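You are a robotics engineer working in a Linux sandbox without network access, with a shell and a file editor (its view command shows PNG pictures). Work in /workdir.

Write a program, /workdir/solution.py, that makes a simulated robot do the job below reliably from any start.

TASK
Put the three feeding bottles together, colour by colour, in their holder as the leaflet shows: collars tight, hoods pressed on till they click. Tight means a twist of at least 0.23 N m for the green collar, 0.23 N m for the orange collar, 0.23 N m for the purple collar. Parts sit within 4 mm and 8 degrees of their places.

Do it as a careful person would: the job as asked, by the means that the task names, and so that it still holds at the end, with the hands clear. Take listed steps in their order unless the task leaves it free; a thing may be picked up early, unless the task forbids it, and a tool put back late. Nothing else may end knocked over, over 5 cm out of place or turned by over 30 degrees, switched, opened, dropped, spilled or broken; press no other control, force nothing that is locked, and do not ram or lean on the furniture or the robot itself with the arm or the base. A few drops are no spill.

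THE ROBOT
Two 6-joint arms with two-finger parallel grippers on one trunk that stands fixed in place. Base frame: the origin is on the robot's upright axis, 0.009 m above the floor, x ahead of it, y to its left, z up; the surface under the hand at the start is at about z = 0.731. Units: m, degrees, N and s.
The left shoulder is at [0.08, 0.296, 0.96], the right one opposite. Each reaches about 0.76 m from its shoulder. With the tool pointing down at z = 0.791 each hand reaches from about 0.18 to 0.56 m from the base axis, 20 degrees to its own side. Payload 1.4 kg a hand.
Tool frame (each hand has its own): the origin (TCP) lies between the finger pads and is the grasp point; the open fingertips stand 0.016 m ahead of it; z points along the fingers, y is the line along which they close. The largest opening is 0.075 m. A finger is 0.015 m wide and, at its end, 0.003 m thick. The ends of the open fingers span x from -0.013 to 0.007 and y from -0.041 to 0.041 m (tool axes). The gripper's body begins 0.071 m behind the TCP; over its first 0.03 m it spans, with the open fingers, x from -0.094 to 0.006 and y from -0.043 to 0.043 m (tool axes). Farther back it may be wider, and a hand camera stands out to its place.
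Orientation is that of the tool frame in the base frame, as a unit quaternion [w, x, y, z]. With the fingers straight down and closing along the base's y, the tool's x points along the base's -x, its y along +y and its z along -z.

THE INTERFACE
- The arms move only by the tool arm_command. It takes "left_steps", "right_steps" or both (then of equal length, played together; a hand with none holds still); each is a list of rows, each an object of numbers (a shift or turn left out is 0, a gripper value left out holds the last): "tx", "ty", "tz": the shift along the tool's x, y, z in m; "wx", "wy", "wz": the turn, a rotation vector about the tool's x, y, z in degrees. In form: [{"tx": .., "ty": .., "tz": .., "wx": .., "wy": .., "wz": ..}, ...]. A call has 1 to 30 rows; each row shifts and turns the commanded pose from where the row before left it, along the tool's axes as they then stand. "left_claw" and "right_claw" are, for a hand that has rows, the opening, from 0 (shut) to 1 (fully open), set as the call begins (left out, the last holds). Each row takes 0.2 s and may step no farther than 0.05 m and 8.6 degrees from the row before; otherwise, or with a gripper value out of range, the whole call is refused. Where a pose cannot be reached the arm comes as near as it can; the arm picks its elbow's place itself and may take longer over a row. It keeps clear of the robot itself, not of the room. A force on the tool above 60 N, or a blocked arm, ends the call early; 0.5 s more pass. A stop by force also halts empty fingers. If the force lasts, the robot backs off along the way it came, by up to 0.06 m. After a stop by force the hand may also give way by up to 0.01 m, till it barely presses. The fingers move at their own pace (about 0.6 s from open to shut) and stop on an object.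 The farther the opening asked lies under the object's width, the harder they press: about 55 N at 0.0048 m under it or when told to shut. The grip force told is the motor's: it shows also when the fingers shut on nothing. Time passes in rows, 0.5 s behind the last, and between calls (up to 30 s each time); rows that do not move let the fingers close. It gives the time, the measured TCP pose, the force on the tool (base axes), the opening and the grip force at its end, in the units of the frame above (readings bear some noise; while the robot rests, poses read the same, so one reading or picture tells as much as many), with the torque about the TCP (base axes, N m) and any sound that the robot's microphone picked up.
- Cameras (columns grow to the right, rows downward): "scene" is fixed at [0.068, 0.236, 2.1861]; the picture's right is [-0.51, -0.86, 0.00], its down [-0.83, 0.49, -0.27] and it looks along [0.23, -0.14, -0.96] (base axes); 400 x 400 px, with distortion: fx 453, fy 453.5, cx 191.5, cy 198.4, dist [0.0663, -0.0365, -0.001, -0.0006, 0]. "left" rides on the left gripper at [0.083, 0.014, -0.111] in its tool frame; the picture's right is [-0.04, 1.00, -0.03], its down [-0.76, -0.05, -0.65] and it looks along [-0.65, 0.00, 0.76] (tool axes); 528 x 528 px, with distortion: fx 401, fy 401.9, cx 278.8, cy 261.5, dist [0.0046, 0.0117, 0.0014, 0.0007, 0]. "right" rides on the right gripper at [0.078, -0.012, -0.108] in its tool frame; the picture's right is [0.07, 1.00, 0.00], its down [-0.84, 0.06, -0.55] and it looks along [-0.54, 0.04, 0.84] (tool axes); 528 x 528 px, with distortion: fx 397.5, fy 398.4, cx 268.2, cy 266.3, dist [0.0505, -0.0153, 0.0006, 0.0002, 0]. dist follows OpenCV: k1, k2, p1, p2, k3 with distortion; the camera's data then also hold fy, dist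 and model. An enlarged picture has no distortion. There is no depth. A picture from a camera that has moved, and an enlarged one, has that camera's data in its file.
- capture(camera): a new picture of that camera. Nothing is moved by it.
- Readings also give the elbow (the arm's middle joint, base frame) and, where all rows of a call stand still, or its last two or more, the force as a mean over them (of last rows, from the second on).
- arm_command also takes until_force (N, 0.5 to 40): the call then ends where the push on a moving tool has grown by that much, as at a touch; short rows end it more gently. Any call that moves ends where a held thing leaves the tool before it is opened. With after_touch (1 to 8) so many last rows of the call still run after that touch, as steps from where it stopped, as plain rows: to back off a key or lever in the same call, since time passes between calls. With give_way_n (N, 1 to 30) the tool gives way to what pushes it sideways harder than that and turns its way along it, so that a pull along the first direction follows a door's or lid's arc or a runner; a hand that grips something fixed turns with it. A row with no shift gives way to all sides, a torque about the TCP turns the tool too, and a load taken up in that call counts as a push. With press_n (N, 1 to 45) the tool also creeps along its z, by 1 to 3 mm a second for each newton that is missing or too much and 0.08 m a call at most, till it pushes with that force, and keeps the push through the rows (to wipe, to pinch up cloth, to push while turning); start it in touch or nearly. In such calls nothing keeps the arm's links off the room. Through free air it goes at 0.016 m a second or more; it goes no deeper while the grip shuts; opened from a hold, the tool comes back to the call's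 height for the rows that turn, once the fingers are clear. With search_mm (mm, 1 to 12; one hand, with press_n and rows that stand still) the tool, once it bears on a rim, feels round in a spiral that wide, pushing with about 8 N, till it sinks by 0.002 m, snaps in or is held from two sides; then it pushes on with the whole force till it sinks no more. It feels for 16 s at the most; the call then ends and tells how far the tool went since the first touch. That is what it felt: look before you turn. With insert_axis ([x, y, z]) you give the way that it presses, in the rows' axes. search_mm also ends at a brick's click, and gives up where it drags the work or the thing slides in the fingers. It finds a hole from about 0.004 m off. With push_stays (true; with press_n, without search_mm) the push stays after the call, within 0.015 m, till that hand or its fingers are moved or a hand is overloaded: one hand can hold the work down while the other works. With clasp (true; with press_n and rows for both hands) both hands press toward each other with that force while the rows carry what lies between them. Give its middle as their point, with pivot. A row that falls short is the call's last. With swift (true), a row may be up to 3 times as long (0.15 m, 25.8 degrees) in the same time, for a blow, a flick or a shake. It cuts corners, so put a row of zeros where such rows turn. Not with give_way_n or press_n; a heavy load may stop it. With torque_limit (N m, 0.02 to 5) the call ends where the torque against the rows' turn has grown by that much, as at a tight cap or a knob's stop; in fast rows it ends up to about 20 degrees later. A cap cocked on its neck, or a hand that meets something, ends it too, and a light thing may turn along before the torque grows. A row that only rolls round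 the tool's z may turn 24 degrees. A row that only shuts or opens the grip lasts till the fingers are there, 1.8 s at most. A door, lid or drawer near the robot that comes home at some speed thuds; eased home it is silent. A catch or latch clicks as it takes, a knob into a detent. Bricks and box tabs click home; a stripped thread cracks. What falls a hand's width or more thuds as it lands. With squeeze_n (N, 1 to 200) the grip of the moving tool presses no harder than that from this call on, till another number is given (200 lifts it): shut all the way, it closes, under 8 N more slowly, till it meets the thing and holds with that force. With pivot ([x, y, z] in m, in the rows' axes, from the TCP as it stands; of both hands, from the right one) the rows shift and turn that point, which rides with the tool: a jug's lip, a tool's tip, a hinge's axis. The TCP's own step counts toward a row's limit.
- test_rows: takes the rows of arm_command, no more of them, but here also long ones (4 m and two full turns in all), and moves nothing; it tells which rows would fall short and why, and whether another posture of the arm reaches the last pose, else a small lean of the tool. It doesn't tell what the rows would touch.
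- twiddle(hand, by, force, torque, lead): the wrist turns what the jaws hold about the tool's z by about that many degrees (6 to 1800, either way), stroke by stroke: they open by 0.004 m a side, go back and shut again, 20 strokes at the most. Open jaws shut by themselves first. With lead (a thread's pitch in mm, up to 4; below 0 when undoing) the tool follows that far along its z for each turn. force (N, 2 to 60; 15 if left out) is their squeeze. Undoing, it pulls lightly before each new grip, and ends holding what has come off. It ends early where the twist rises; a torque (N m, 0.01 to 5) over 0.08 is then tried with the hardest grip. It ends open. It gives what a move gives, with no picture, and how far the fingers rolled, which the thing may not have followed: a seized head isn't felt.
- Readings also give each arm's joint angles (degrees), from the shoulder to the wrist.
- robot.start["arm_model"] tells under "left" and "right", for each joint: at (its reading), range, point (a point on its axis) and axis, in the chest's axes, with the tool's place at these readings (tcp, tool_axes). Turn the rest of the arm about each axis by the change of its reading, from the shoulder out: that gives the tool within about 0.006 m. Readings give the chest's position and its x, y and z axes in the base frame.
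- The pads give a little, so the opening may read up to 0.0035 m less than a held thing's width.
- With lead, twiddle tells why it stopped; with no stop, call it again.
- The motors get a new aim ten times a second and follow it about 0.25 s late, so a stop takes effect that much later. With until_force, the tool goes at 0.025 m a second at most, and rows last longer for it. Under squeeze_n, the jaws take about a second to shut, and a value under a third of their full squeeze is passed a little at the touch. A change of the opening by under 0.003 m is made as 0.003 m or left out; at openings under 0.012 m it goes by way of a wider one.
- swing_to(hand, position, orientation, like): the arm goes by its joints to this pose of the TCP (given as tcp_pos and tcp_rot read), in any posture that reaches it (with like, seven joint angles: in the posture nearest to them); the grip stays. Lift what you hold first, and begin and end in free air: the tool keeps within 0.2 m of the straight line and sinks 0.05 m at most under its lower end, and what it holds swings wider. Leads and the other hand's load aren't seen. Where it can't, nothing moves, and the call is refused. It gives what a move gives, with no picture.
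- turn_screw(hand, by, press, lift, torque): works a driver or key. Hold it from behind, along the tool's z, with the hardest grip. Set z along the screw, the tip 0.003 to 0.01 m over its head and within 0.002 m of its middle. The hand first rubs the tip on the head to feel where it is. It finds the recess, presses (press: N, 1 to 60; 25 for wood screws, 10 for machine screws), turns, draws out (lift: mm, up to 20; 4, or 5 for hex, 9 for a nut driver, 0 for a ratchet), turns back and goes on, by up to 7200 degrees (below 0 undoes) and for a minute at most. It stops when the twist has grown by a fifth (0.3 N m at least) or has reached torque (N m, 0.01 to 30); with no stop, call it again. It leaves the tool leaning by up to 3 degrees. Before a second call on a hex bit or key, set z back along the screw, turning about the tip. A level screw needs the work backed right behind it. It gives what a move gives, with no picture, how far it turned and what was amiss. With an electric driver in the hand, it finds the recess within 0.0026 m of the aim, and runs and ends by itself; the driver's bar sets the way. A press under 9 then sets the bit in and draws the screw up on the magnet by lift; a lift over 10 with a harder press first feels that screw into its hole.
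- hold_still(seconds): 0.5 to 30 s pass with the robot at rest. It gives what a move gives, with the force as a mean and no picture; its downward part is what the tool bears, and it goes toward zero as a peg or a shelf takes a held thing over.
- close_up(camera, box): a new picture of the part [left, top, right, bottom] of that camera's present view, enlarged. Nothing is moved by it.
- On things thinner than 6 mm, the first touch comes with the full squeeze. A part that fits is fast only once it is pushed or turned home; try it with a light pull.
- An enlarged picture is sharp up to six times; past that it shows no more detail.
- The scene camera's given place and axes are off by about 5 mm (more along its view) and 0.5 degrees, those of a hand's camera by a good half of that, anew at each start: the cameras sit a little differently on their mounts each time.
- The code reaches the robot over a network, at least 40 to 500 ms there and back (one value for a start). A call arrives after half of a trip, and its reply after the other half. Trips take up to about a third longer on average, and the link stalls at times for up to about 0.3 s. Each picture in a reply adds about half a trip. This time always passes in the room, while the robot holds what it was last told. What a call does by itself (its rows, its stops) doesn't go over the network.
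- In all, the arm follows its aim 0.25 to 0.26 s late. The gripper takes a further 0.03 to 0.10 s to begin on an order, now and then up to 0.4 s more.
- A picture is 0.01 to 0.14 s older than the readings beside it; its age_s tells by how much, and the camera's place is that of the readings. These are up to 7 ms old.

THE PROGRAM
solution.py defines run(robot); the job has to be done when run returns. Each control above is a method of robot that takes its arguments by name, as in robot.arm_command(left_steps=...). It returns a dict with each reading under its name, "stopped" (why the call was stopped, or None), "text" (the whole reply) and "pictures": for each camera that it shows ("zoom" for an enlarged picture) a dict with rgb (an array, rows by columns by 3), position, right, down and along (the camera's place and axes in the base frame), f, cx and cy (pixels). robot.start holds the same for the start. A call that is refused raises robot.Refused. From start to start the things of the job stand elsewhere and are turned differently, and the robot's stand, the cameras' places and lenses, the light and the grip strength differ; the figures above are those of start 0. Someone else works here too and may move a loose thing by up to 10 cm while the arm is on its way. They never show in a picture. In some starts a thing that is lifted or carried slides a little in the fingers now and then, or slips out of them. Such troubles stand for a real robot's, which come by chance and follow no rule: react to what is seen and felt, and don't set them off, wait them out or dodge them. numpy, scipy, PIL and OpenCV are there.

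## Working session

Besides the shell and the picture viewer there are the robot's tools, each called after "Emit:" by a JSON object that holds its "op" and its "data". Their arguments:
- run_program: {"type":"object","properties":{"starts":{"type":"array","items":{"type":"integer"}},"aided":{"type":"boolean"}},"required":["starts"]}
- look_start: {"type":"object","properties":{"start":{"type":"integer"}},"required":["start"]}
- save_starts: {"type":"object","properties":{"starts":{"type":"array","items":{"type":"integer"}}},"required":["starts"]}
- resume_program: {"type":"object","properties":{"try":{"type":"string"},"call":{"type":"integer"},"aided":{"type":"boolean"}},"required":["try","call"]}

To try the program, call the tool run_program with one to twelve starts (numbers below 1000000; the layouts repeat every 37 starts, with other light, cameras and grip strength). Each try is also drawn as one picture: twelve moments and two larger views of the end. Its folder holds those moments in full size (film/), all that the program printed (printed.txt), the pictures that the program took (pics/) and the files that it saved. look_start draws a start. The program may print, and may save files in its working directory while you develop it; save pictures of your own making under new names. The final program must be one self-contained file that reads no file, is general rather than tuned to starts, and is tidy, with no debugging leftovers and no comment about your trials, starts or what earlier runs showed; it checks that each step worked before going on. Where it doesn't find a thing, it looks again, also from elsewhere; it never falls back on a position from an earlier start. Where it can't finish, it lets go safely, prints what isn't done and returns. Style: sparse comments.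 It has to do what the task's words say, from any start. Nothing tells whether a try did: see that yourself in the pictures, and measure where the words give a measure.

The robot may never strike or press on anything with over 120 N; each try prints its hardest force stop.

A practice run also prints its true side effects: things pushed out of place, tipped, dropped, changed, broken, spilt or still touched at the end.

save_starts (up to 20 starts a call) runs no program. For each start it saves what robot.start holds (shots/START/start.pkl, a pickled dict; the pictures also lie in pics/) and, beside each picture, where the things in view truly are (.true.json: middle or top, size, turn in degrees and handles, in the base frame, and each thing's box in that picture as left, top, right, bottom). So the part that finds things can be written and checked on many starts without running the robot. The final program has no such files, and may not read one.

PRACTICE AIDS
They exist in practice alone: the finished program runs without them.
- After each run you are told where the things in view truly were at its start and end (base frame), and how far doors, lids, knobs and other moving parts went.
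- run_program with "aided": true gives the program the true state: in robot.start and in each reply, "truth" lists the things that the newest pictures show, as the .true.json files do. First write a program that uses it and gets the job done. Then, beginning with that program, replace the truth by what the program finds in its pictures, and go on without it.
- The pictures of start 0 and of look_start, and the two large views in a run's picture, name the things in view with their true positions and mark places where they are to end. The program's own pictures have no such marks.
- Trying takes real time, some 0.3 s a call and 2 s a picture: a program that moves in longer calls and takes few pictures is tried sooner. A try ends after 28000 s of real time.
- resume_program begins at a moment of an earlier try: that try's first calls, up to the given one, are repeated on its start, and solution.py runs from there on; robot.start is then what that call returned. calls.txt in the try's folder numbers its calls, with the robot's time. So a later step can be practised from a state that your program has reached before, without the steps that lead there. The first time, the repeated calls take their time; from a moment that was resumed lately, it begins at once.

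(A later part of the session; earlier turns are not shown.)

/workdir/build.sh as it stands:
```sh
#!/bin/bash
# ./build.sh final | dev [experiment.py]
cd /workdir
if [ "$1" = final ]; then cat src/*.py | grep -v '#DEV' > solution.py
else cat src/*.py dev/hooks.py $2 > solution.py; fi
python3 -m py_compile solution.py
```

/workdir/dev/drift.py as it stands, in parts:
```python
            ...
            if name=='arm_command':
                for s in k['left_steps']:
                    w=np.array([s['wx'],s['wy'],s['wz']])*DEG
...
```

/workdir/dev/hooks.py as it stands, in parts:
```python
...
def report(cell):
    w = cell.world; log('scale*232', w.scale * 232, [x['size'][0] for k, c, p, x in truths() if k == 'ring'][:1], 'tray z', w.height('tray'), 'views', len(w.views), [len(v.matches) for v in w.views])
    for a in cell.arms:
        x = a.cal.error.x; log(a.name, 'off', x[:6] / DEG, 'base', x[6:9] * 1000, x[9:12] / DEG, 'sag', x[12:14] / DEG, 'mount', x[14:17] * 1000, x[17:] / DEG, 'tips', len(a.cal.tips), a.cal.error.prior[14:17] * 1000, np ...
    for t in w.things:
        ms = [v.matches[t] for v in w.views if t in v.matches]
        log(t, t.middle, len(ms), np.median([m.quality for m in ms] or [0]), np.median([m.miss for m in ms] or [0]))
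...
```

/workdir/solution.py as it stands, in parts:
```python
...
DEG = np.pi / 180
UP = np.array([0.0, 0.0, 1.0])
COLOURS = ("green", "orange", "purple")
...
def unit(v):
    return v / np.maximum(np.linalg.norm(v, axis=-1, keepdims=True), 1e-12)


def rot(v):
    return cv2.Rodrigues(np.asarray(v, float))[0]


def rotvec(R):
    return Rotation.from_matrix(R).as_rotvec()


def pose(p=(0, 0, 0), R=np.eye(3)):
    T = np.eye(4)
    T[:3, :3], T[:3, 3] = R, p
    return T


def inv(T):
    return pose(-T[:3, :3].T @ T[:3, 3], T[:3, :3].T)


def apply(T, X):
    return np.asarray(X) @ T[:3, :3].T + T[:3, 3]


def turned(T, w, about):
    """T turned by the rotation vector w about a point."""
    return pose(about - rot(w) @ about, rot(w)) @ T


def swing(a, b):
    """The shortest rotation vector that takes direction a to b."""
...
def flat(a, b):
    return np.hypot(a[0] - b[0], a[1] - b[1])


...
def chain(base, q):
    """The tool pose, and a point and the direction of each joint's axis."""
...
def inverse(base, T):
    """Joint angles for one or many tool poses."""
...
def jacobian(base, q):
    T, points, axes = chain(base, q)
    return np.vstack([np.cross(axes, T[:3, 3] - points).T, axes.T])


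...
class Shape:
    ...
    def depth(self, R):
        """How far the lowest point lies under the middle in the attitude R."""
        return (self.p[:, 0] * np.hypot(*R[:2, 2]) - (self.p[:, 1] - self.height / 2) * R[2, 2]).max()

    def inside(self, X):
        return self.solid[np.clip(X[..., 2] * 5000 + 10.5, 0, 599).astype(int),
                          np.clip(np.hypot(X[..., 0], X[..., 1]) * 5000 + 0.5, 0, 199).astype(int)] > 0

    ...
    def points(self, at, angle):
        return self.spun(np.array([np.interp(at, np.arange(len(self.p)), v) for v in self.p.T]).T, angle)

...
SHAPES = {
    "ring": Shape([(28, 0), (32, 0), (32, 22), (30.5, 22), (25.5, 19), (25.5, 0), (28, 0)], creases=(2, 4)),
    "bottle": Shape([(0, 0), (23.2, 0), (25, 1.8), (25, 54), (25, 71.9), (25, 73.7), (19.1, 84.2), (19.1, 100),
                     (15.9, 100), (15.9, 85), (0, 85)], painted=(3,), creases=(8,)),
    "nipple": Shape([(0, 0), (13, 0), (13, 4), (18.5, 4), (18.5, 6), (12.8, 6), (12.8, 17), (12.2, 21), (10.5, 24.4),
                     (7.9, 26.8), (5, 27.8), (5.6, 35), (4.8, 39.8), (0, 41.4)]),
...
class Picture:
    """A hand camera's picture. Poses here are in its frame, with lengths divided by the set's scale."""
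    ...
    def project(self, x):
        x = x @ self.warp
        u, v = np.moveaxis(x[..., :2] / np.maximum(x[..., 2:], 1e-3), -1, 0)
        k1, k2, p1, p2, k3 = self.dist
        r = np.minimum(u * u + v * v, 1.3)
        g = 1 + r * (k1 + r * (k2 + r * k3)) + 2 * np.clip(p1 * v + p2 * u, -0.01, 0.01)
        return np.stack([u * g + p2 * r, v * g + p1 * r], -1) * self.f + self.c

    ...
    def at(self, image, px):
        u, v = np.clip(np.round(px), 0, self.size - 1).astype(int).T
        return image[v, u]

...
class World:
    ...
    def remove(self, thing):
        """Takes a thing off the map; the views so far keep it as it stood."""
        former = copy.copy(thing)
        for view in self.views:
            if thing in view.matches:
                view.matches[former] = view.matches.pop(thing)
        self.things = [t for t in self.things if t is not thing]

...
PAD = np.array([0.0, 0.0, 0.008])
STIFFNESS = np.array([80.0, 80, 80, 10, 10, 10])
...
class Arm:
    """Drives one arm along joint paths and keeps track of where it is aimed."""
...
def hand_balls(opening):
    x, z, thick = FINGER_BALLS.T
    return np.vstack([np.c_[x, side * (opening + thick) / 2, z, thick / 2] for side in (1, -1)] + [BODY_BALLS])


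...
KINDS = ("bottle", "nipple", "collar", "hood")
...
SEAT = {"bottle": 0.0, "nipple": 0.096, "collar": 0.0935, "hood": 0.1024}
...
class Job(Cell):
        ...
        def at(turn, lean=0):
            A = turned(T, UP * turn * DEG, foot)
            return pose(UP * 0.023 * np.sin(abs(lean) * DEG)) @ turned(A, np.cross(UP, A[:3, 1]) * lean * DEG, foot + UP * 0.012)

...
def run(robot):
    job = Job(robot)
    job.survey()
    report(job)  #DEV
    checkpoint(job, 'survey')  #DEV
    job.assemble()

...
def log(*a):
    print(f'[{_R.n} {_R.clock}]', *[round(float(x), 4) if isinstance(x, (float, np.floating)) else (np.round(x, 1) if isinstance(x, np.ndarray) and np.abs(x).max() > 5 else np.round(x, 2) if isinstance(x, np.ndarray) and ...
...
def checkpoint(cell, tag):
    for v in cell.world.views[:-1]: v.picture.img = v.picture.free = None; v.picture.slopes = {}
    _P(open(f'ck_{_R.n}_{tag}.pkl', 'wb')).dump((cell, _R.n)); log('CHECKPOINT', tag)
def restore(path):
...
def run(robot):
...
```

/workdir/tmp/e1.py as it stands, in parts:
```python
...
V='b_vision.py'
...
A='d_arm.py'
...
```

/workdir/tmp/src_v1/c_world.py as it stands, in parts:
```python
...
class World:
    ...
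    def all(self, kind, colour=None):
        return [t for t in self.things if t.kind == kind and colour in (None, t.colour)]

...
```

Emit:
{"op": "run_program", "data": {"starts": [12,7,19,20,36,0,9,10], "aided": true}}

```text
start 12: the program ran to its end; ended at 121 s after 68 calls; force stops 0; side effects: none; picture: runs/025_start12/film.png
truly, at the start (base frame, m): bottle holder middle [0.424, 0.044, 0.758], turned -78.0 degrees; green feeding bottle middle [0.379, 0.325, 0.799], turned -20.0 degrees; silicone nipple middle [0.251, 0.362, 0.768], turned -174.0 degrees; orange feeding bottle middle [0.425, 0.27, 0.799], turned -177.0 degrees; silicone nipple middle [0.277, 0.304, 0.768], turned -50.0 degrees; purple feeding bottle middle [0.411, 0.402, 0.799], turned 100.0 degrees; silicone nipple middle [0.293, 0.244, 0.768], turned 34.0 degrees; green collar middle [0.372, -0.281, 0.756], turned 0.0 degrees; green hood middle [0.513, -0.268, 0.77], turned -101.0 degrees; orange collar middle [0.413, -0.357, 0.756], turned -156.0 degrees; orange hood middle [0.484, -0.21, 0.77], turned 122.0 degrees; purple collar middle [0.391, -0.19, 0.756], turned 71.0 degrees; purple hood middle [0.525, -0.347, 0.77], turned 175.0 degrees; bottle tray middle [0.343, 0.328, 0.748], turned -81.0 degrees; collar tray middle [0.451, -0.28, 0.748], turned -85.0 degrees
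truly, at the end (base frame, m): bottle holder middle [0.424, 0.044, 0.758], turned -78.0 degrees; green feeding bottle middle [0.379, 0.325, 0.799], turned -20.0 degrees; silicone nipple middle [0.251, 0.362, 0.768], turned -174.0 degrees; orange feeding bottle middle [0.425, 0.27, 0.799], turned -177.0 degrees; silicone nipple middle [0.277, 0.304, 0.768], turned -50.0 degrees; purple feeding bottle middle [0.411, 0.402, 0.799], turned 100.0 degrees; silicone nipple middle [0.293, 0.244, 0.768], turned 34.0 degrees; green collar middle [0.372, -0.281, 0.756], turned 0.0 degrees; green hood middle [0.513, -0.268, 0.77], turned -101.0 degrees; orange collar middle [0.413, -0.357, 0.756], turned -156.0 degrees; orange hood middle [0.484, -0.21, 0.77], turned 122.0 degrees; purple collar middle [0.391, -0.19, 0.756], turned 71.0 degrees; bottle tray middle [0.343, 0.328, 0.748], turned -81.0 degrees; collar tray middle [0.451, -0.28, 0.748], turned -85.0 degrees; bottle set leaflet middle [0.695, 0.065, 0.875], turned -84.0 degrees
CRASH

start 7: the program ran to its end; ended at 101 s after 66 calls; force stops 0; side effects: none; picture: runs/025_start7/film.png
truly, at the start (base frame, m): bottle holder middle [0.452, -0.059, 0.763], turned -98.0 degrees; green feeding bottle middle [0.539, 0.27, 0.801], turned 75.0 degrees; silicone nipple middle [0.385, 0.312, 0.773], turned 25.0 degrees; orange feeding bottle middle [0.518, 0.15, 0.801], turned -167.0 degrees; silicone nipple middle [0.383, 0.253, 0.773], turned -53.0 degrees; purple feeding bottle middle [0.499, 0.224, 0.801], turned -34.0 degrees; silicone nipple middle [0.365, 0.194, 0.773], turned 93.0 degrees; green collar middle [0.305, -0.397, 0.763], turned 100.0 degrees; green hood middle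 [0.413, -0.443, 0.775], turned 98.0 degrees; orange collar middle [0.343, -0.333, 0.763], turned -178.0 degrees; orange hood middle [0.43, -0.297, 0.775], turned -37.0 degrees; purple collar middle [0.323, -0.28, 0.763], turned -113.0 degrees; purple hood middle [0.421, -0.36, 0.775], turned -74.0 degrees; collar tray middle [0.378, -0.358, 0.756], turned -99.0 degrees; bottle tray middle [0.457, 0.238, 0.756], turned -98.0 degrees
truly, at the end (base frame, m): bottle holder middle [0.452, -0.059, 0.763], turned -98.0 degrees; green feeding bottle middle [0.539, 0.27, 0.801], turned 75.0 degrees; silicone nipple middle [0.385, 0.312, 0.773], turned 25.0 degrees; orange feeding bottle middle [0.518, 0.15, 0.801], turned -167.0 degrees; silicone nipple middle [0.383, 0.253, 0.773], turned -53.0 degrees; purple feeding bottle middle [0.499, 0.224, 0.801], turned -34.0 degrees; silicone nipple middle [0.365, 0.194, 0.773], turned 93.0 degrees; green collar middle [0.305, -0.397, 0.763], turned 100.0 degrees; green hood middle [0.413, -0.443, 0.775], turned 98.0 degrees; orange collar middle [0.343, -0.333, 0.763], turned -178.0 degrees; orange hood middle [0.43, -0.297, 0.775], turned -37.0 degrees; purple collar middle [0.323, -0.28, 0.763], turned -113.0 degrees; purple hood middle [0.421, -0.36, 0.775], turned -74.0 degrees; collar tray middle [0.378, -0.358, 0.756], turned -99.0 degrees; bottle set leaflet middle [0.715, -0.094, 0.882], turned -100.0 degrees; bottle tray middle [0.457, 0.238, 0.756], turned -98.0 degrees
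CRASH

start 19: the program ran to its end; ended at 137 s after 81 calls; force stops 0; side effects: none; picture: runs/025_start19/film.png
truly, at the start (base frame, m): bottle holder middle [0.594, -0.107, 0.746], turned -93.0 degrees; green feeding bottle middle [0.687, 0.084, 0.788], turned -99.0 degrees; silicone nipple middle [0.515, 0.295, 0.757], turned 101.0 degrees; orange feeding bottle middle [0.686, 0.235, 0.788], turned -4.0 degrees; silicone nipple middle [0.5, 0.209, 0.757], turned -18.0 degrees; purple feeding bottle middle [0.594, 0.172, 0.788], turned 142.0 degrees; silicone nipple middle [0.478, 0.112, 0.757], turned -18.0 degrees; green collar middle [0.402, -0.35, 0.745], turned -29.0 degrees; green hood middle [0.532, -0.39, 0.759], turned 109.0 degrees; orange collar middle [0.423, -0.42, 0.745], turned -137.0 degrees; orange hood middle [0.562, -0.323, 0.759], turned -32.0 degrees; purple collar middle [0.442, -0.483, 0.745], turned 90.0 degrees; purple hood middle [0.556, -0.48, 0.759], turned -179.0 degrees; collar tray middle [0.496, -0.407, 0.737], turned -83.0 degrees
truly, at the end (base frame, m): bottle holder middle [0.594, -0.107, 0.746], turned -93.0 degrees; green feeding bottle middle [0.687, 0.084, 0.788], turned -99.0 degrees; silicone nipple middle [0.515, 0.295, 0.757], turned 101.0 degrees; orange feeding bottle middle [0.686, 0.235, 0.788], turned -4.0 degrees; silicone nipple middle [0.5, 0.209, 0.757], turned -18.0 degrees; purple feeding bottle middle [0.594, 0.172, 0.788], turned 142.0 degrees; silicone nipple middle [0.478, 0.112, 0.757], turned -18.0 degrees; green collar middle [0.402, -0.35, 0.745], turned -29.0 degrees; green hood middle [0.532, -0.39, 0.759], turned 109.0 degrees; orange collar middle [0.423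, -0.42, 0.745], turned -137.0 degrees; orange hood middle [0.562, -0.323, 0.759], turned -32.0 degrees; purple collar middle [0.442, -0.483, 0.745], turned 90.0 degrees; purple hood middle [0.556, -0.48, 0.759], turned -179.0 degrees; collar tray middle [0.496, -0.407, 0.737], turned -83.0 degrees; bottle set leaflet middle [0.828, -0.142, 0.863], turned -101.0 degrees; bottle tray middle [0.582, 0.188, 0.737], turned -98.0 degrees
CRASH

start 20: the program ran to its end; ended at 136 s after 82 calls; force stops 0; side effects: none; picture: runs/025_start20/film.png
truly, at the start (base frame, m): bottle holder middle [0.525, 0.218, 0.751], turned -74.0 degrees; green feeding bottle middle [0.498, 0.6, 0.789], turned 129.0 degrees; silicone nipple middle [0.32, 0.571, 0.76], turned -2.0 degrees; orange feeding bottle middle [0.511, 0.45, 0.789], turned 165.0 degrees; silicone nipple middle [0.316, 0.473, 0.76], turned -170.0 degrees; purple feeding bottle middle [0.422, 0.53, 0.789], turned -130.0 degrees; silicone nipple middle [0.336, 0.425, 0.76], turned 41.0 degrees; green collar middle [0.47, -0.098, 0.749], turned 3.0 degrees; green hood middle [0.644, -0.114, 0.762], turned -175.0 degrees; orange collar middle [0.46, -0.006, 0.749], turned 9.0 degrees; orange hood middle [0.587, -0.058, 0.762], turned 100.0 degrees; purple collar middle [0.511, -0.156, 0.749], turned -166.0 degrees; purple hood middle [0.579, 0.022, 0.762], turned -15.0 degrees; bottle tray middle [0.397, 0.513, 0.742], turned -76.0 degrees; collar tray middle [0.55, -0.067, 0.742], turned -77.0 degrees
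truly, at the end (base frame, m): bottle holder middle [0.525, 0.218, 0.751], turned -74.0 degrees; green feeding bottle middle [0.498, 0.6, 0.789], turned 129.0 degrees; silicone nipple middle [0.32, 0.571, 0.76], turned -2.0 degrees; orange feeding bottle middle [0.511, 0.45, 0.789], turned 165.0 degrees; purple feeding bottle middle [0.422, 0.53, 0.789], turned -130.0 degrees; silicone nipple middle [0.336, 0.425, 0.76], turned 41.0 degrees; green hood middle [0.644, -0.114, 0.762], turned -175.0 degrees; orange collar middle [0.46, -0.006, 0.749], turned 9.0 degrees; orange hood middle [0.587, -0.058, 0.762], turned 100.0 degrees; purple collar middle [0.511, -0.156, 0.749], turned -166.0 degrees; purple hood middle [0.579, 0.022, 0.762], turned -15.0 degrees; collar tray middle [0.55, -0.067, 0.742], turned -77.0 degrees; bottle tray middle [0.397, 0.513, 0.742], turned -76.0 degrees; bottle set leaflet middle [0.762, 0.275, 0.868], turned -75.0 degrees
CRASH

start 36: the program ran to its end; ended at 105 s after 65 calls; force stops 0; side effects: none; picture: runs/025_start36/film.png
truly, at the start (base frame, m): bottle holder middle [0.423, 0.018, 0.757], turned -92.0 degrees; green feeding bottle middle [0.463, 0.273, 0.799], turned -126.0 degrees; silicone nipple middle [0.258, 0.354, 0.768], turned -79.0 degrees; orange feeding bottle middle [0.401, 0.432, 0.799], turned 132.0 degrees; silicone nipple middle [0.27, 0.295, 0.768], turned -164.0 degrees; purple feeding bottle middle [0.379, 0.333, 0.799], turned -60.0 degrees; silicone nipple middle [0.28, 0.239, 0.768], turned -17.0 degrees; green collar middle [0.383, -0.218, 0.756], turned 29.0 degrees; green hood middle [0.514, -0.339, 0.77], turned 18.0 degrees; orange collar middle [0.408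, -0.285, 0.756], turned -5.0 degrees; orange hood middle [0.507, -0.273, 0.77], turned 52.0 degrees; purple collar middle [0.42, -0.38, 0.756], turned 133.0 degrees; purple hood middle [0.518, -0.195, 0.77], turned -178.0 degrees; bottle tray middle [0.337, 0.321, 0.748], turned -77.0 degrees; collar tray middle [0.461, -0.285, 0.748], turned -79.0 degrees; bottle set leaflet middle [0.691, 0.114, 0.874], turned -78.0 degrees
truly, at the end (base frame, m): bottle holder middle [0.423, 0.018, 0.757], turned -92.0 degrees; green feeding bottle middle [0.463, 0.273, 0.799], turned -126.0 degrees; silicone nipple middle [0.258, 0.354, 0.768], turned -79.0 degrees; orange feeding bottle middle [0.401, 0.432, 0.799], turned 132.0 degrees; silicone nipple middle [0.27, 0.295, 0.768], turned -164.0 degrees; purple feeding bottle middle [0.379, 0.333, 0.799], turned -60.0 degrees; silicone nipple middle [0.28, 0.239, 0.768], turned -17.0 degrees; green collar middle [0.383, -0.218, 0.756], turned 29.0 degrees; green hood middle [0.514, -0.339, 0.77], turned 18.0 degrees; orange collar middle [0.408, -0.285, 0.756], turned -5.0 degrees; orange hood middle [0.507, -0.273, 0.77], turned 52.0 degrees; purple collar middle [0.42, -0.38, 0.756], turned 133.0 degrees; purple hood middle [0.518, -0.195, 0.77], turned -178.0 degrees; bottle tray middle [0.337, 0.321, 0.748], turned -77.0 degrees; collar tray middle [0.461, -0.285, 0.748], turned -79.0 degrees; bottle set leaflet middle [0.691, 0.114, 0.874], turned -78.0 degrees
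CRASH

start 0: the program ran to its end; ended at 90 s after 59 calls; force stops 0; side effects: none; picture: runs/025_start0/film.png
truly, at the start (base frame, m): bottle holder middle [0.517, 0.093, 0.745], turned -88.0 degrees; green feeding bottle middle [0.55, 0.33, 0.783], turned -170.0 degrees; silicone nipple middle [0.382, 0.472, 0.755], turned 176.0 degrees; orange feeding bottle middle [0.479, 0.389, 0.783], turned -61.0 degrees; silicone nipple middle [0.366, 0.4, 0.755], turned -50.0 degrees; purple feeding bottle middle [0.544, 0.473, 0.783], turned -148.0 degrees; silicone nipple middle [0.366, 0.315, 0.755], turned -128.0 degrees; green collar middle [0.406, -0.123, 0.744], turned -13.0 degrees; green hood middle [0.535, -0.091, 0.757], turned -111.0 degrees; orange collar middle [0.436, -0.244, 0.744], turned 16.0 degrees; orange hood middle [0.536, -0.239, 0.757], turned 161.0 degrees; purple collar middle [0.403, -0.193, 0.744], turned -82.0 degrees; purple hood middle [0.527, -0.162, 0.757], turned -125.0 degrees; bottle tray middle [0.461, 0.395, 0.737], turned -85.0 degrees; collar tray middle [0.476, -0.187, 0.737], turned -88.0 degrees
truly, at the end (base frame, m): bottle holder middle [0.517, 0.093, 0.745], turned -88.0 degrees; green feeding bottle middle [0.55, 0.33, 0.783], turned -170.0 degrees; orange feeding bottle middle [0.479, 0.389, 0.783], turned -61.0 degrees; silicone nipple middle [0.366, 0.4, 0.755], turned -50.0 degrees; purple feeding bottle middle [0.544, 0.473, 0.783], turned -148.0 degrees; silicone nipple middle [0.366, 0.315, 0.755], turned -128.0 degrees; green hood middle [0.535, -0.091, 0.757], turned -111.0 degrees; orange collar middle [0.436, -0.244, 0.744], turned 16.0 degrees; orange hood middle [0.536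, -0.239, 0.757], turned 161.0 degrees; purple hood middle [0.527, -0.162, 0.757], turned -125.0 degrees; collar tray middle [0.476, -0.187, 0.737], turned -88.0 degrees; bottle tray middle [0.461, 0.395, 0.737], turned -85.0 degrees; bottle set leaflet middle [0.776, 0.089, 0.863], turned -92.0 degrees
CRASH

start 9: the program ran to its end; ended at 114 s after 67 calls; force stops 0; side effects: none; picture: runs/025_start9/film.png
truly, at the start (base frame, m): bottle holder middle [0.433, 0.047, 0.756], turned -87.0 degrees; green feeding bottle middle [0.496, 0.259, 0.793], turned -121.0 degrees; silicone nipple middle [0.291, 0.435, 0.766], turned -39.0 degrees; orange feeding bottle middle [0.504, 0.428, 0.793], turned -3.0 degrees; silicone nipple middle [0.335, 0.339, 0.766], turned 87.0 degrees; purple feeding bottle middle [0.399, 0.365, 0.793], turned 109.0 degrees; silicone nipple middle [0.309, 0.271, 0.766], turned 13.0 degrees; green collar middle [0.363, -0.244, 0.756], turned 107.0 degrees; green hood middle [0.485, -0.214, 0.767], turned 176.0 degrees; orange collar middle [0.35, -0.176, 0.756], turned 29.0 degrees; orange hood middle [0.441, -0.149, 0.767], turned 34.0 degrees; purple collar middle [0.348, -0.307, 0.756], turned -124.0 degrees; purple hood middle [0.49, -0.303, 0.767], turned -20.0 degrees; bottle tray middle [0.392, 0.355, 0.749], turned -86.0 degrees; collar tray middle [0.41, -0.242, 0.749], turned -87.0 degrees
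truly, at the end (base frame, m): bottle holder middle [0.433, 0.047, 0.756], turned -87.0 degrees; green feeding bottle middle [0.496, 0.259, 0.793], turned -121.0 degrees; silicone nipple middle [0.291, 0.435, 0.766], turned -39.0 degrees; orange feeding bottle middle [0.504, 0.428, 0.793], turned -3.0 degrees; silicone nipple middle [0.335, 0.339, 0.766], turned 87.0 degrees; purple feeding bottle middle [0.399, 0.365, 0.793], turned 109.0 degrees; silicone nipple middle [0.309, 0.271, 0.766], turned 13.0 degrees; green collar middle [0.363, -0.244, 0.756], turned 107.0 degrees; green hood middle [0.485, -0.214, 0.767], turned 176.0 degrees; orange collar middle [0.35, -0.176, 0.756], turned 29.0 degrees; orange hood middle [0.441, -0.149, 0.767], turned 34.0 degrees; purple collar middle [0.348, -0.307, 0.756], turned -124.0 degrees; purple hood middle [0.49, -0.303, 0.767], turned -20.0 degrees; collar tray middle [0.41, -0.242, 0.749], turned -87.0 degrees; bottle tray middle [0.392, 0.355, 0.749], turned -86.0 degrees; bottle set leaflet middle [0.712, 0.075, 0.875], turned -96.0 degrees
CRASH

start 10: the program ran to its end; ended at 109 s after 71 calls; force stops 0; side effects: none; picture: runs/025_start10/film.png
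truly, at the start (base frame, m): bottle holder middle [0.441, 0.036, 0.764], turned -100.0 degrees; green feeding bottle middle [0.424, 0.353, 0.806], turned -59.0 degrees; silicone nipple middle [0.326, 0.421, 0.774], turned 24.0 degrees; orange feeding bottle middle [0.519, 0.408, 0.806], turned 28.0 degrees; silicone nipple middle [0.339, 0.354, 0.774], turned 47.0 degrees; purple feeding bottle middle [0.515, 0.261, 0.806], turned -87.0 degrees; silicone nipple middle [0.318, 0.27, 0.774], turned 148.0 degrees; green collar middle [0.374, -0.256, 0.763], turned -83.0 degrees; green hood middle [0.493, -0.248, 0.777], turned -156.0 degrees; orange collar middle [0.349, -0.195, 0.763], turned 171.0 degrees; orange hood middle [0.493, -0.169, 0.777], turned 151.0 degrees; purple collar middle [0.346, -0.331, 0.763], turned 42.0 degrees; purple hood middle [0.486, -0.333, 0.777], turned 165.0 degrees; collar tray middle [0.426, -0.25, 0.755], turned -86.0 degrees; bottle tray middle [0.414, 0.348, 0.755], turned -90.0 degrees
truly, at the end (base frame, m): bottle holder middle [0.441, 0.036, 0.764], turned -100.0 degrees; green feeding bottle middle [0.424, 0.353, 0.806], turned -59.0 degrees; silicone nipple middle [0.326, 0.421, 0.774], turned 24.0 degrees; orange feeding bottle middle [0.519, 0.408, 0.806], turned 28.0 degrees; silicone nipple middle [0.339, 0.354, 0.774], turned 47.0 degrees; purple feeding bottle middle [0.515, 0.261, 0.806], turned -87.0 degrees; silicone nipple middle [0.318, 0.27, 0.774], turned 148.0 degrees; green collar middle [0.374, -0.256, 0.763], turned -83.0 degrees; green hood middle [0.493, -0.248, 0.777], turned -156.0 degrees; orange collar middle [0.349, -0.195, 0.763], turned 171.0 degrees; orange hood middle [0.493, -0.169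, 0.777], turned 151.0 degrees; purple collar middle [0.346, -0.331, 0.763], turned 42.0 degrees; purple hood middle [0.486, -0.333, 0.777], turned 165.0 degrees; collar tray middle [0.426, -0.25, 0.755], turned -86.0 degrees; bottle tray middle [0.414, 0.348, 0.755], turned -90.0 degrees; bottle set leaflet middle [0.707, 0.064, 0.881], turned -89.0 degrees
CRASH
```

```bash
cd /workdir; ./L 025_start12 | tail -8; for s in 20 19 0 9; do echo == $s; ./L 025_start$s | grep "doubt\|scale\|visit"; ./L 025_start$s | grep -A17 scale | tail -15 | awk '{printf "%s/%.2f ", $(NF-2), $(NF-1)}'; echo; done
```

```text
 w = cell.world; log(scale*232, w.scale * 232, [x[size][0] for k, c, p, x in truths() if k == ring][:1], tray z, w.height(tray), views, len(w.views), [len(v.matches) for v in w.views])
 ~~~~~~~~^^^^^^^^
 File "solution.py", line 572, in height
 return self.common.x[1] + level * self.scale
 ~~~~~~^~~~~~~~~~~~
TypeError: cant multiply sequence by non-int of type numpy.float64

[68 120.2] cpu 17.4998
== 20
[82 135.0] visit the right camera cant be brought to look there
 w = cell.world; log(scale*232, w.scale * 232, [x[size][0] for k, c, p, x in truths() if k == ring][:1], tray z, w.height(tray), views, len(w.views), [len(v.matches) for v in w.views])
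 return self.common.x[1] + level * self.scale
v/0.00 
== 19
[46 75.0] visit the left camera cant be brought to look there
 w = cell.world; log(scale*232, w.scale * 232, [x[size][0] for k, c, p, x in truths() if k == ring][:1], tray z, w.height(tray), views, len(w.views), [len(v.matches) for v in w.views])
 return self.common.x[1] + level * self.scale
v/0.00 
== 0
 w = cell.world; log(scale*232, w.scale * 232, [x[size][0] for k, c, p, x in truths() if k == ring][:1], tray z, w.height(tray), views, len(w.views), [len(v.matches) for v in w.views])
 return self.common.x[1] + level * self.scale
v/0.00 
== 9
 w = cell.world; log(scale*232, w.scale * 232, [x[size][0] for k, c, p, x in truths() if k == ring][:1], tray z, w.height(tray), views, len(w.views), [len(v.matches) for v in w.views])
 return self.common.x[1] + level * self.scale
v/0.00 awk: cmd. line:1: (FILENAME=- FNR=2) fatal: attempt to access field -1
awk: cmd. line:1: (FILENAME=- FNR=2) fatal: attempt to access field -1
awk: cmd. line:1: (FILENAME=- FNR=2) fatal: attempt to access field -1
awk: cmd. line:1: (FILENAME=- FNR=2) fatal: attempt to access field -1
```

```bash
cd /workdir; sed -i "s/w.height('tray')/w.height(TRAY)/" dev/hooks.py; cat dev/plan_all.py | head -40; ls shots | tr '\n' ' '; python3 - <<'EOF'
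import pickle
s=pickle.load(open('/workdir/shots/12/start.pkl','rb')); print(s.keys()); print({k:(v if k!='rgb' else v.shape) for k,v in s['pictures']['left'].items()})
EOF
```

```text
from lib import *
import json
def log(*a): pass
for s in range(37):
    start=pickle.load(open(f'/workdir/shots/{s}/start.pkl','rb'))
    job=Job(Fake(start)); w=job.world
    L={(x['name'],round(x['centre'][1],2)):x for f in ('scene','left','right') for x in json.load(open(f'/workdir/shots/{s}/pics/000_{f}.true.json'))['things']}.values()
    h=[x for x in L if 'holder' in x['name']][0]; w.common.x[:]=h['size'][0]/.232,h['foot_top_z'][0]+.004
    a=np.radians(h['yaw'])
    for k,r in zip((-1,0,1),job.parts['ring']): w.put(r,pose(np.r_[np.array(h['centre'][:2])+k*.078*w.scale*np.array([np.cos(a),np.sin(a)]),w.height('holder')]),'holder')
    for x in L:
        n=x['name'].split()
        if n[-1] in KINDS:
            t=[t for t in job.lost(job.parts[n[-1]]) if t.colour in(n[0],'cream')][0]; w.put(t,pose(np.r_[x['centre'][:2],w.height('tray')]),'tray')
    left,right=(np.mean([t.p for t in job.parts[k] if t.place],0) for k in('nipple','collar'))
    w.bench=pose(job.parts['ring'][1].p,rot(UP*np.arctan2(right[0]-left[0],left[1]-right[1]))); job.aisle=(left+right)/2
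    lf=[x for x in L if 'leaflet' in x['name']]
    out=[f'{s} n{len(job.spots())} b{np.arctan2(w.bench[1,0],w.bench[0,0])/DEG:.0f}'+(f"/{lf[0]['yaw']+90:.0f}" if lf else '')]
    tl=lambda held:round(np.arccos(-held[2,2])/DEG)
    for kind in KINDS:
        for st_,t in zip(job.stacks,job.parts[kind]):
            end=job.seat(st_,kind)
            if t.place:
                c,arm,held=job.plan(t,t.p,end); o=f'{arm.name[0]}{tl(held)}:{c:.0f}'
                if c>9:
                    f,g,p=min([(job.plan(t,t.p,p),job.plan(t,p,end),p) for p in job.spots()],key=lambda w:w[0][0]+w[1][0],default=(None,)*3)
                    if f and max(f[0],g[0])+3<c: o+=f'({f[1].name[0]}{tl(f[2])}:{f[0]:.0f},{g[1].name[0]}{tl(g[2])}:{g[0]:.0f})'
                out.append(o)
            w.put(t,pose(end)); st_.append(t)
        if kind=='collar':
            for st_ in job.stacks:
                try: arm,ti,a,b=job.wrench_plan(st_[3],st_[1].p+UP*.087*w.scale); out.append(f'[{arm.name[0]}{ti} {a-b}]')
                except Trouble: out.append('[X]')
        out.append('|')
    print(*out)
0 1 10 11 12 13 14 15 16 17 18 19 2 20 21 22 23 24 25 26 27 28 29 3 30 31 32 33 34 35 36 4 5 6 7 8 9 dict_keys(['stopped', 'text', 'clock', 'left_tcp_pos', 'left_tcp_rot', 'left_force', 'left_moment', 'left_gripper_width', 'left_finger_force', 'left_joint angles', 'left_elbow', 'right_tcp_pos', 'right_tcp_rot', 'right_force', 'right_moment', 'right_gripper_width', 'right_finger_force', 'right_joint angles', 'right_elbow', 'chest position', 'chest axes', 'pictures', 'arm_model'])
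{'position': array([0.1673, 0.1109, 1.1136]), 'right': array([ 0.0051,  0.9997, -0.0208]), 'down': array([0.7564, 0.0097, 0.654 ]), 'along': array([ 0.654 , -0.0192, -0.7563]), 'f': 469.4, 'cx': 269.2, 'cy': 255.2, 'fy': 467.5, 'dist': array([ 0.0681, -0.0292, -0.0003, -0.001 ,  0.    ]), 'model': 'radial', 'age_s': 0.109, 'rgb': (528, 528, 3)}
```

```bash
cd /workdir/dev; cat > toy.py <<'EOF'
"""toy.py layout [event ...]   events: slip:kind:how(up|lie|inv)[:n]  move:kind  move:holder:nloads  slide:kind"""
import os; os.environ['OMP_NUM_THREADS']=os.environ['OPENBLAS_NUM_THREADS']='1'
import sys,json,pickle,time,numpy as np,types
lay=int(sys.argv[1]); events=[e.split(':') for e in sys.argv[2:]]
d=f'/workdir/runs/toy{lay}'; os.makedirs(d,exist_ok=True); os.chdir(d)
S=types.ModuleType('sol'); sys.modules['sol']=S; exec(compile(open('/workdir/solution.py').read(),'/workdir/solution.py','exec'),S.__dict__)
S.checkpoint=lambda c,t: S.log('CHECKPOINT',t)
from sol import pose,rot,inv,apply,unit,UP,DEG,SHAPES,COLOURS,KINDS,chain,inverse,jacobian,rotvec,Rotation,flat,swing,turned,cv2,PAD
cv2.setNumThreads(0)
rng=np.random.default_rng(lay)
RGB={'green':(40,160,80),'orange':(230,120,30),'purple':(110,60,170),'cream':(225,205,150)}
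class P:
    def __init__(s,kind,colour,T): s.kind,s.colour,s.T,s.shape,s.turn,s.on=kind,colour,T,SHAPES[kind],0,None
class Toy:
    class Refused(Exception): pass
    def __init__(t):
        t.start=st=pickle.load(open(f'/workdir/shots/{lay%37}/start.pkl','rb')); t.clock=0
        L={(x['name'],round(x['centre'][1],2)):x for f in('scene','left','right') for x in json.load(open(f'/workdir/shots/{lay%37}/pics/000_{f}.true.json'))['things']}.values()
        h=[x for x in L if 'holder' in x['name']][0]; t.s=s=h['size'][0]/.232; t.z=h['foot_top_z'][0]+.004; a=np.radians(h['yaw']); t.P=[]
        for k,c in zip((-1,0,1),COLOURS): t.P.append(P('ring',c,pose(np.r_[np.array(h['centre'][:2])+k*.078*s*np.array([np.cos(a),np.sin(a)]),t.z+.0043*s])))
        for x in L:
            n=x['name'].split()
            if n[-1] in KINDS: t.P.append(P(n[-1],n[0].replace('silicone','cream'),pose(np.r_[x['centre'][:2],t.z])))
        for kind in KINDS:
            have=[p for p in t.P if p.kind==kind]
            for c in (['cream']*(3-len(have)) if kind=='nipple' else set(COLOURS)-{p.colour for p in have}):
                m=np.mean([p.T[:3,3] for p in have],0)
                q=min((q for q in m+rng.normal(size=(300,3))*[.03,.08,0] if all(flat(q,p.T[:3,3])>.07 for p in t.P)),key=lambda q:flat(q,m)); t.P.append(P(kind,c,pose(q)))
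        t.trays=[np.mean([p.T[:3,3] for p in t.P if p.kind in ks],0) for ks in(KINDS[:2],KINDS[2:])]
        t.A={}
        for n in('left','right'):
            a=S.Arm(t,n); t.A[n]=types.SimpleNamespace(base=a.base,q=a.read,cmd=a.sent,mount=a.cal.given_mount,off=rng.normal(size=6)*[.7,.7,1,2,2,2]*DEG,open=.075,held=None,F=np.zeros(6),n=n)
        t.picks={k:0 for k in KINDS}
    def tool(t,a,q=None): return chain(a.base,(a.q if q is None else q)+a.off)[0]
    def floor(t,x): return t.z if min(flat(x,c) for c in t.trays)<.17 else t.z-.004*t.s
    def support(t,p):
        x=p.T[:3,3]; b=[b for b in t.P if b is not p and b.kind==('ring' if p.kind=='bottle' else 'bottle') and flat(b.T[:3,3],x)<.012]
        if b and p.T[2,2]>.9: return b[0].T[2,3]+(S.SEAT[p.kind]-.0055*min(p.turn,500)/500)*t.s,b[0]
        return t.floor(x)+(p.shape.depth(p.T[:3,:3])-p.T[2,2]*p.shape.height/2)*t.s,None
    def reply(t,text='',stopped=None):
        r={'text':text,'stopped':stopped,'pictures':{},'clock':round(t.clock,1)}
        for n,a in t.A.items():
            T=chain(a.base,a.q)[0]; x,y,z,w=Rotation.from_matrix(T[:3,:3]).as_quat()
            r.update({n+'_tcp_pos':T[:3,3],n+'_tcp_rot':[w,x,y,z],n+'_gripper_width':a.open,n+'_force':a.F[:3],n+'_moment':a.F[3:],n+'_finger_force':0})
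        return r
    def test_rows(t,**k): return t.reply()
    def hold_still(t,**k): return t.reply()
    def swing_to(t,hand,**k): a=t.A[hand]; a.cmd=chain(a.base,a.q)[0]; return t.reply()
    def event(t,*key):
        for e in events:
            if tuple(e[:2])==key and (len(e)<4 or t.picks[key[1]]>=int(e[3])): events.remove(e); return e
    def free(t,p,x,far):
        return next(q for q in (x+rng.uniform(-1,1,3)*[far,far,0]*(1+i/100) for i in range(999)) if all(flat(q,o.T[:3,3])>(.07 if p.kind!='bottle' else .09) for o in t.P if o is not p))
    def rest(t,p):
        c=apply(p.T,p.shape.middle*t.s); ax=p.T[:3,2]; tilt=np.arccos(np.clip(ax[2],-1,1))/DEG
        to=0 if tilt<{'bottle':26,'hood':42,'nipple':48,'collar':62}[p.kind] else 113 if p.kind=='nipple' else 90 if tilt<135 else 180
        R=rot(swing(ax,unit(ax*[1,1,0])*np.sin(to*DEG)+UP*np.cos(to*DEG)))@p.T[:3,:3]; z0=p.T[2,3]-t.support(p)[0]
        p.T=pose(c-R@p.shape.middle*t.s,R); p.T[2,3],b=t.support(p); p.on=b
        if b: S.log('TOY seated',p.kind,flat(p.T[:3,3],b.T[:3,3])*1000,z0*1000,p.turn); p.T[:2,3]=b.T[:2,3]
        else: S.log('TOY rest',p.kind,tilt,to,z0*1000)
    def arm_command(t,**k):
        n='left' if 'left_steps' in k else 'right'; a=t.A[n]; text=''; assert 0<len(k[n+'_steps'])<=30
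        if n+'_claw' in k:
            want=k[n+'_claw']*.075; T=t.tool(a)
            if a.held and want>a.open: t.rest(a.held); a.held=None
            if not a.held:
                for p in t.P[::-1]:
                    x=apply(inv(p.T)@T,PAD)/t.s; w=2*max([r for r in np.arange(0,.03,.0002) for dz in(-.005,0,.005) if p.shape.inside(np.array([r,0,x[2]+dz]))],default=0)*t.s
                    if p.kind!='ring' and np.hypot(*x[:2])<.012 and want<w<a.open+.002: a.held,want=p,w; y=apply(inv(T),apply(p.T,UP*x[2]*t.s))[1]
                if a.held:
                    a.H=inv(T)@a.held.T; a.H[1,3]-=y; t.picks[a.held.kind]+=1; a.rows=0
                a.open=want
        for row in k[n+'_steps']:
            v=np.array([row[c] for c in('tx','ty','tz','wx','wy','wz')]); lim=3 if k.get('swift') else 1
            if np.linalg.norm(v[:3])>.05*lim or np.linalg.norm(v[3:])>8.6*lim: raise t.Refused('long row')
            a.cmd=a.cmd@pose(v[:3],rot(v[3:]*DEG)); a.q=q=inverse(a.base,a.cmd); t.clock+=.2; a.F=np.zeros(6); p=a.held
            if p:
                old=p.T; z,b=t.support(p); f=0; at=(t.tool(a)@a.H)[:3,3]
                if at[2]<z:
                    for _ in range(8):
                        T=t.tool(a); X=T@a.H; J=jacobian(a.base,a.q+a.off); J[:3]+=np.cross(J[3:].T,X[:3,3]-T[:3,3]).T
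                        e=np.r_[(b.T[:2,3] if b else old[:2,3])-X[:2,3],z-X[2,3],swing(X[:3,2],UP)[:2]]; J=J[:5]
                        if not b: e,J=e[2:3],J[2:3]
                        f=np.linalg.solve(J/S.STIFFNESS@J.T,e+J@(a.q-q)); a.q=q+J.T@f/S.STIFFNESS
                    a.F[2]=f[2] if b else f[0]
                p.T=t.tool(a)@a.H
                if b and p.kind=='collar' and a.F[2]>6:
                    p.turn=min(500,p.turn-rotvec(p.T[:3,:3]@old[:3,:3].T)[2]/DEG); a.F[5]=.008*a.F[2] if p.turn>497 else .03
                if b and p.kind=='hood' and a.F[2]>12 and not p.turn: text='heard: snap'; p.turn=1e-9
                a.rows+=p.T[2,3]>z+.01
                if a.rows>25:
                    if t.event('slide',p.kind): a.H=turned(a.H,np.array([0,.15,0]),PAD)@pose([.002,0,-.004])
                    e=t.event('slip',p.kind)
                    if e:
                        R=rot(UP*rng.uniform(0,7))@rot([0,{'up':0,'lie':95,'inv':180}[e[2]]*DEG,0]); p.T=pose(t.free(p,p.T[:3,3],.04)-R@p.shape.middle,R); t.rest(p); a.held=None; a.open=0
                        return t.reply('the held thing left the tool','the held thing left the tool')
            T=t.tool(a); B=S.hand_balls(a.open); X=apply(T,B[:,:3])
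            for o in t.P:
                if o is p or np.linalg.norm(o.T[:3,3]-T[:3,3])>.3: continue
                x=apply(inv(o.T),X)/t.s
                if o.shape.inside(x).any(): S.log('TOY HIT',n,o.colour,o.kind); t.hits=getattr(t,'hits',0)+1
                if o.kind!='ring' and not o.on and np.linalg.norm(apply(o.T,UP*o.shape.height)-T[:3,3])<.09 and t.event('move',o.kind): o.T=pose(t.free(o,o.T[:3,3],.07)); t.rest(o)
            for e in events:
                if e[:2]==['move','holder'] and sum(t.picks.values())>int(e[2]):
                    events.remove(e); M=pose([-.06,.01,0])@turned(np.eye(4),UP*.15,t.P[1].T[:3,3])
                    for o in t.P:
                        if o.kind=='ring' or o.on and o is not p: o.T=M@o.T
        t.clock+=.7
        return t.reply(text)
    def capture(t,camera):
        a=t.A[camera]; pic=dict(t.start['pictures'][camera]); C=chain(a.base,a.q)[0]@a.mount
        pic.update(position=C[:3,3],right=C[:3,0],down=C[:3,1],along=C[:3,2]); Pc=S.Picture(pic,a.mount,a.open,1); V=inv(t.tool(a)@a.mount)
        img=np.full((1056,1056,3),(180,190,188),np.uint8); Q=[]
        for p in t.P:
            if np.abs(Pc.project(apply(V,p.T[:3,3]))-264).max()>600: continue
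            pr=p.shape.p; m=np.maximum(1,np.linalg.norm(np.diff(pr,axis=0),axis=1)//.006).astype(int); at=np.r_[np.concatenate([i+np.arange(k)/k for i,k in enumerate(m)]),len(m)]
            an=np.linspace(0,2*np.pi,33); G=p.shape.points(np.repeat(at,33),np.tile(an,len(at))).reshape(len(at),33,3)*t.s; G=apply(p.T,G)
            if a.held is p and p.kind=='nipple': G=apply(t.tool(a),apply(inv(t.tool(a)),G)*[1,.8,1])
            G=apply(V,G); q=np.stack([G[:-1,:-1],G[:-1,1:],G[1:,1:],G[1:,:-1]],2).reshape(-1,4,3); N=unit(np.cross(q[:,2]-q[:,0],q[:,3]-q[:,1])); c=q.mean(1)
            col=np.where(np.repeat(p.shape.paint[at[:-1].astype(int)],32)[:,None],RGB[p.colour],(150,150,155))*(.75+.25*(N@V[:3,2]))[:,None]
            for i in np.flatnonzero(((N*c).sum(1)<0)&(q[:,:,2].min(1)>.02)): Q.append((-np.linalg.norm(c[i]),q[i],col[i]))
        for sd in(1,-1): Q.append((-.13,apply(inv(a.mount),(S.FINGER+[0,a.open/2,0])*[1,sd,1]),np.array([30,30,30])))
        Q.sort(key=lambda x:x[0]); px=np.int32((Pc.project(np.vstack([q for _,q,_ in Q]))*2+.5)*16); i=0
        for _,q,col in Q: cv2.fillConvexPoly(img,cv2.convexHull(px[i:i+len(q)]),col.tolist(),8,4); i+=len(q)
        pic['rgb']=np.uint8(np.clip(cv2.GaussianBlur(cv2.resize(img,(528,528),interpolation=cv2.INTER_AREA),(0,0),.7)+rng.normal(size=(528,528,1)),0,255))
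        if os.environ.get('PICS'): cv2.imwrite(f'{S._R.n:04d}.png',pic['rgb'][...,::-1])
        return {'text':'','stopped':None,'pictures':{camera:pic}}
if not hasattr(S,'log'): S.log=lambda *a: None
t=Toy(); t0=time.time(); S.run(t)
ok=all(p.on and (p.kind=='nipple' or p.on.colour==p.colour) and (p.kind!='collar' or p.turn>490) and (p.kind!='hood' or p.turn>0) for p in t.P[3:])
print('toy',sys.argv[1:],'OK' if ok else 'FAILED','hits',getattr(t,'hits',0),'clock',round(t.clock),'real',round(time.time()-t0),'unused',events)
EOF
cd ..; ./build.sh dev; (python3 dev/toy.py 12 & python3 dev/toy.py 19 slip:nipple:up move:collar; wait); ./L toy12 | tail -12; ./L toy19 | tail -12
```

```text
CRASH
toy ['12'] FAILED hits 22 clock 563 real 33 unused []
the nipple slipped out of the left hand
CRASH
toy ['19', 'slip:nipple:up', 'move:collar'] FAILED hits 61 clock 358 real 39 unused [['move', 'collar']]
 ~~~~~~~~~~~~^^^^^^^^^^^^^^^^^^^^^
 File "/workdir/solution.py", line 1462, in attempt
 return step(*details)
 File "/workdir/solution.py", line 1412, in tighten
 arm.glide(pose(UP * 0.03) @ at(first)[0], 0.006)
 ~~~~~~~~~^^^^^^^^^^^^^^^^^^^^^^^^^^^^^^^^^^^^^^^
 File "/workdir/solution.py", line 810, in glide
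 way, w = T[:3, 3] - A[:3, 3], rotvec(T[:3, :3] @ A[:3, :3].T)
 ~^^^^^^^
IndexError: too many indices for array: array is 1-dimensional, but 2 were indexed

[270 562.6] cpu 33.1861
 File "/workdir/solution.py", line 1137, in hunt
 if self.examine(arm, thing, view.placed(match.T), riders):
 ~~~~~~~~~~~~^^^^^^^^^^^^^^^^^^^^^^^^^^^^^^^^^^^^^^^^^^
 File "/workdir/solution.py", line 1109, in examine
 world.adjust(3, 5)
 ~~~~~~~~~~~~^^^^^^
 File "/workdir/solution.py", line 620, in adjust
 J = np.array([1, -level, -1]) / 0.0003
 ^^^^^^
TypeError: bad operand type for unary -: NoneType

[202 358.4] cpu 38.3649
```

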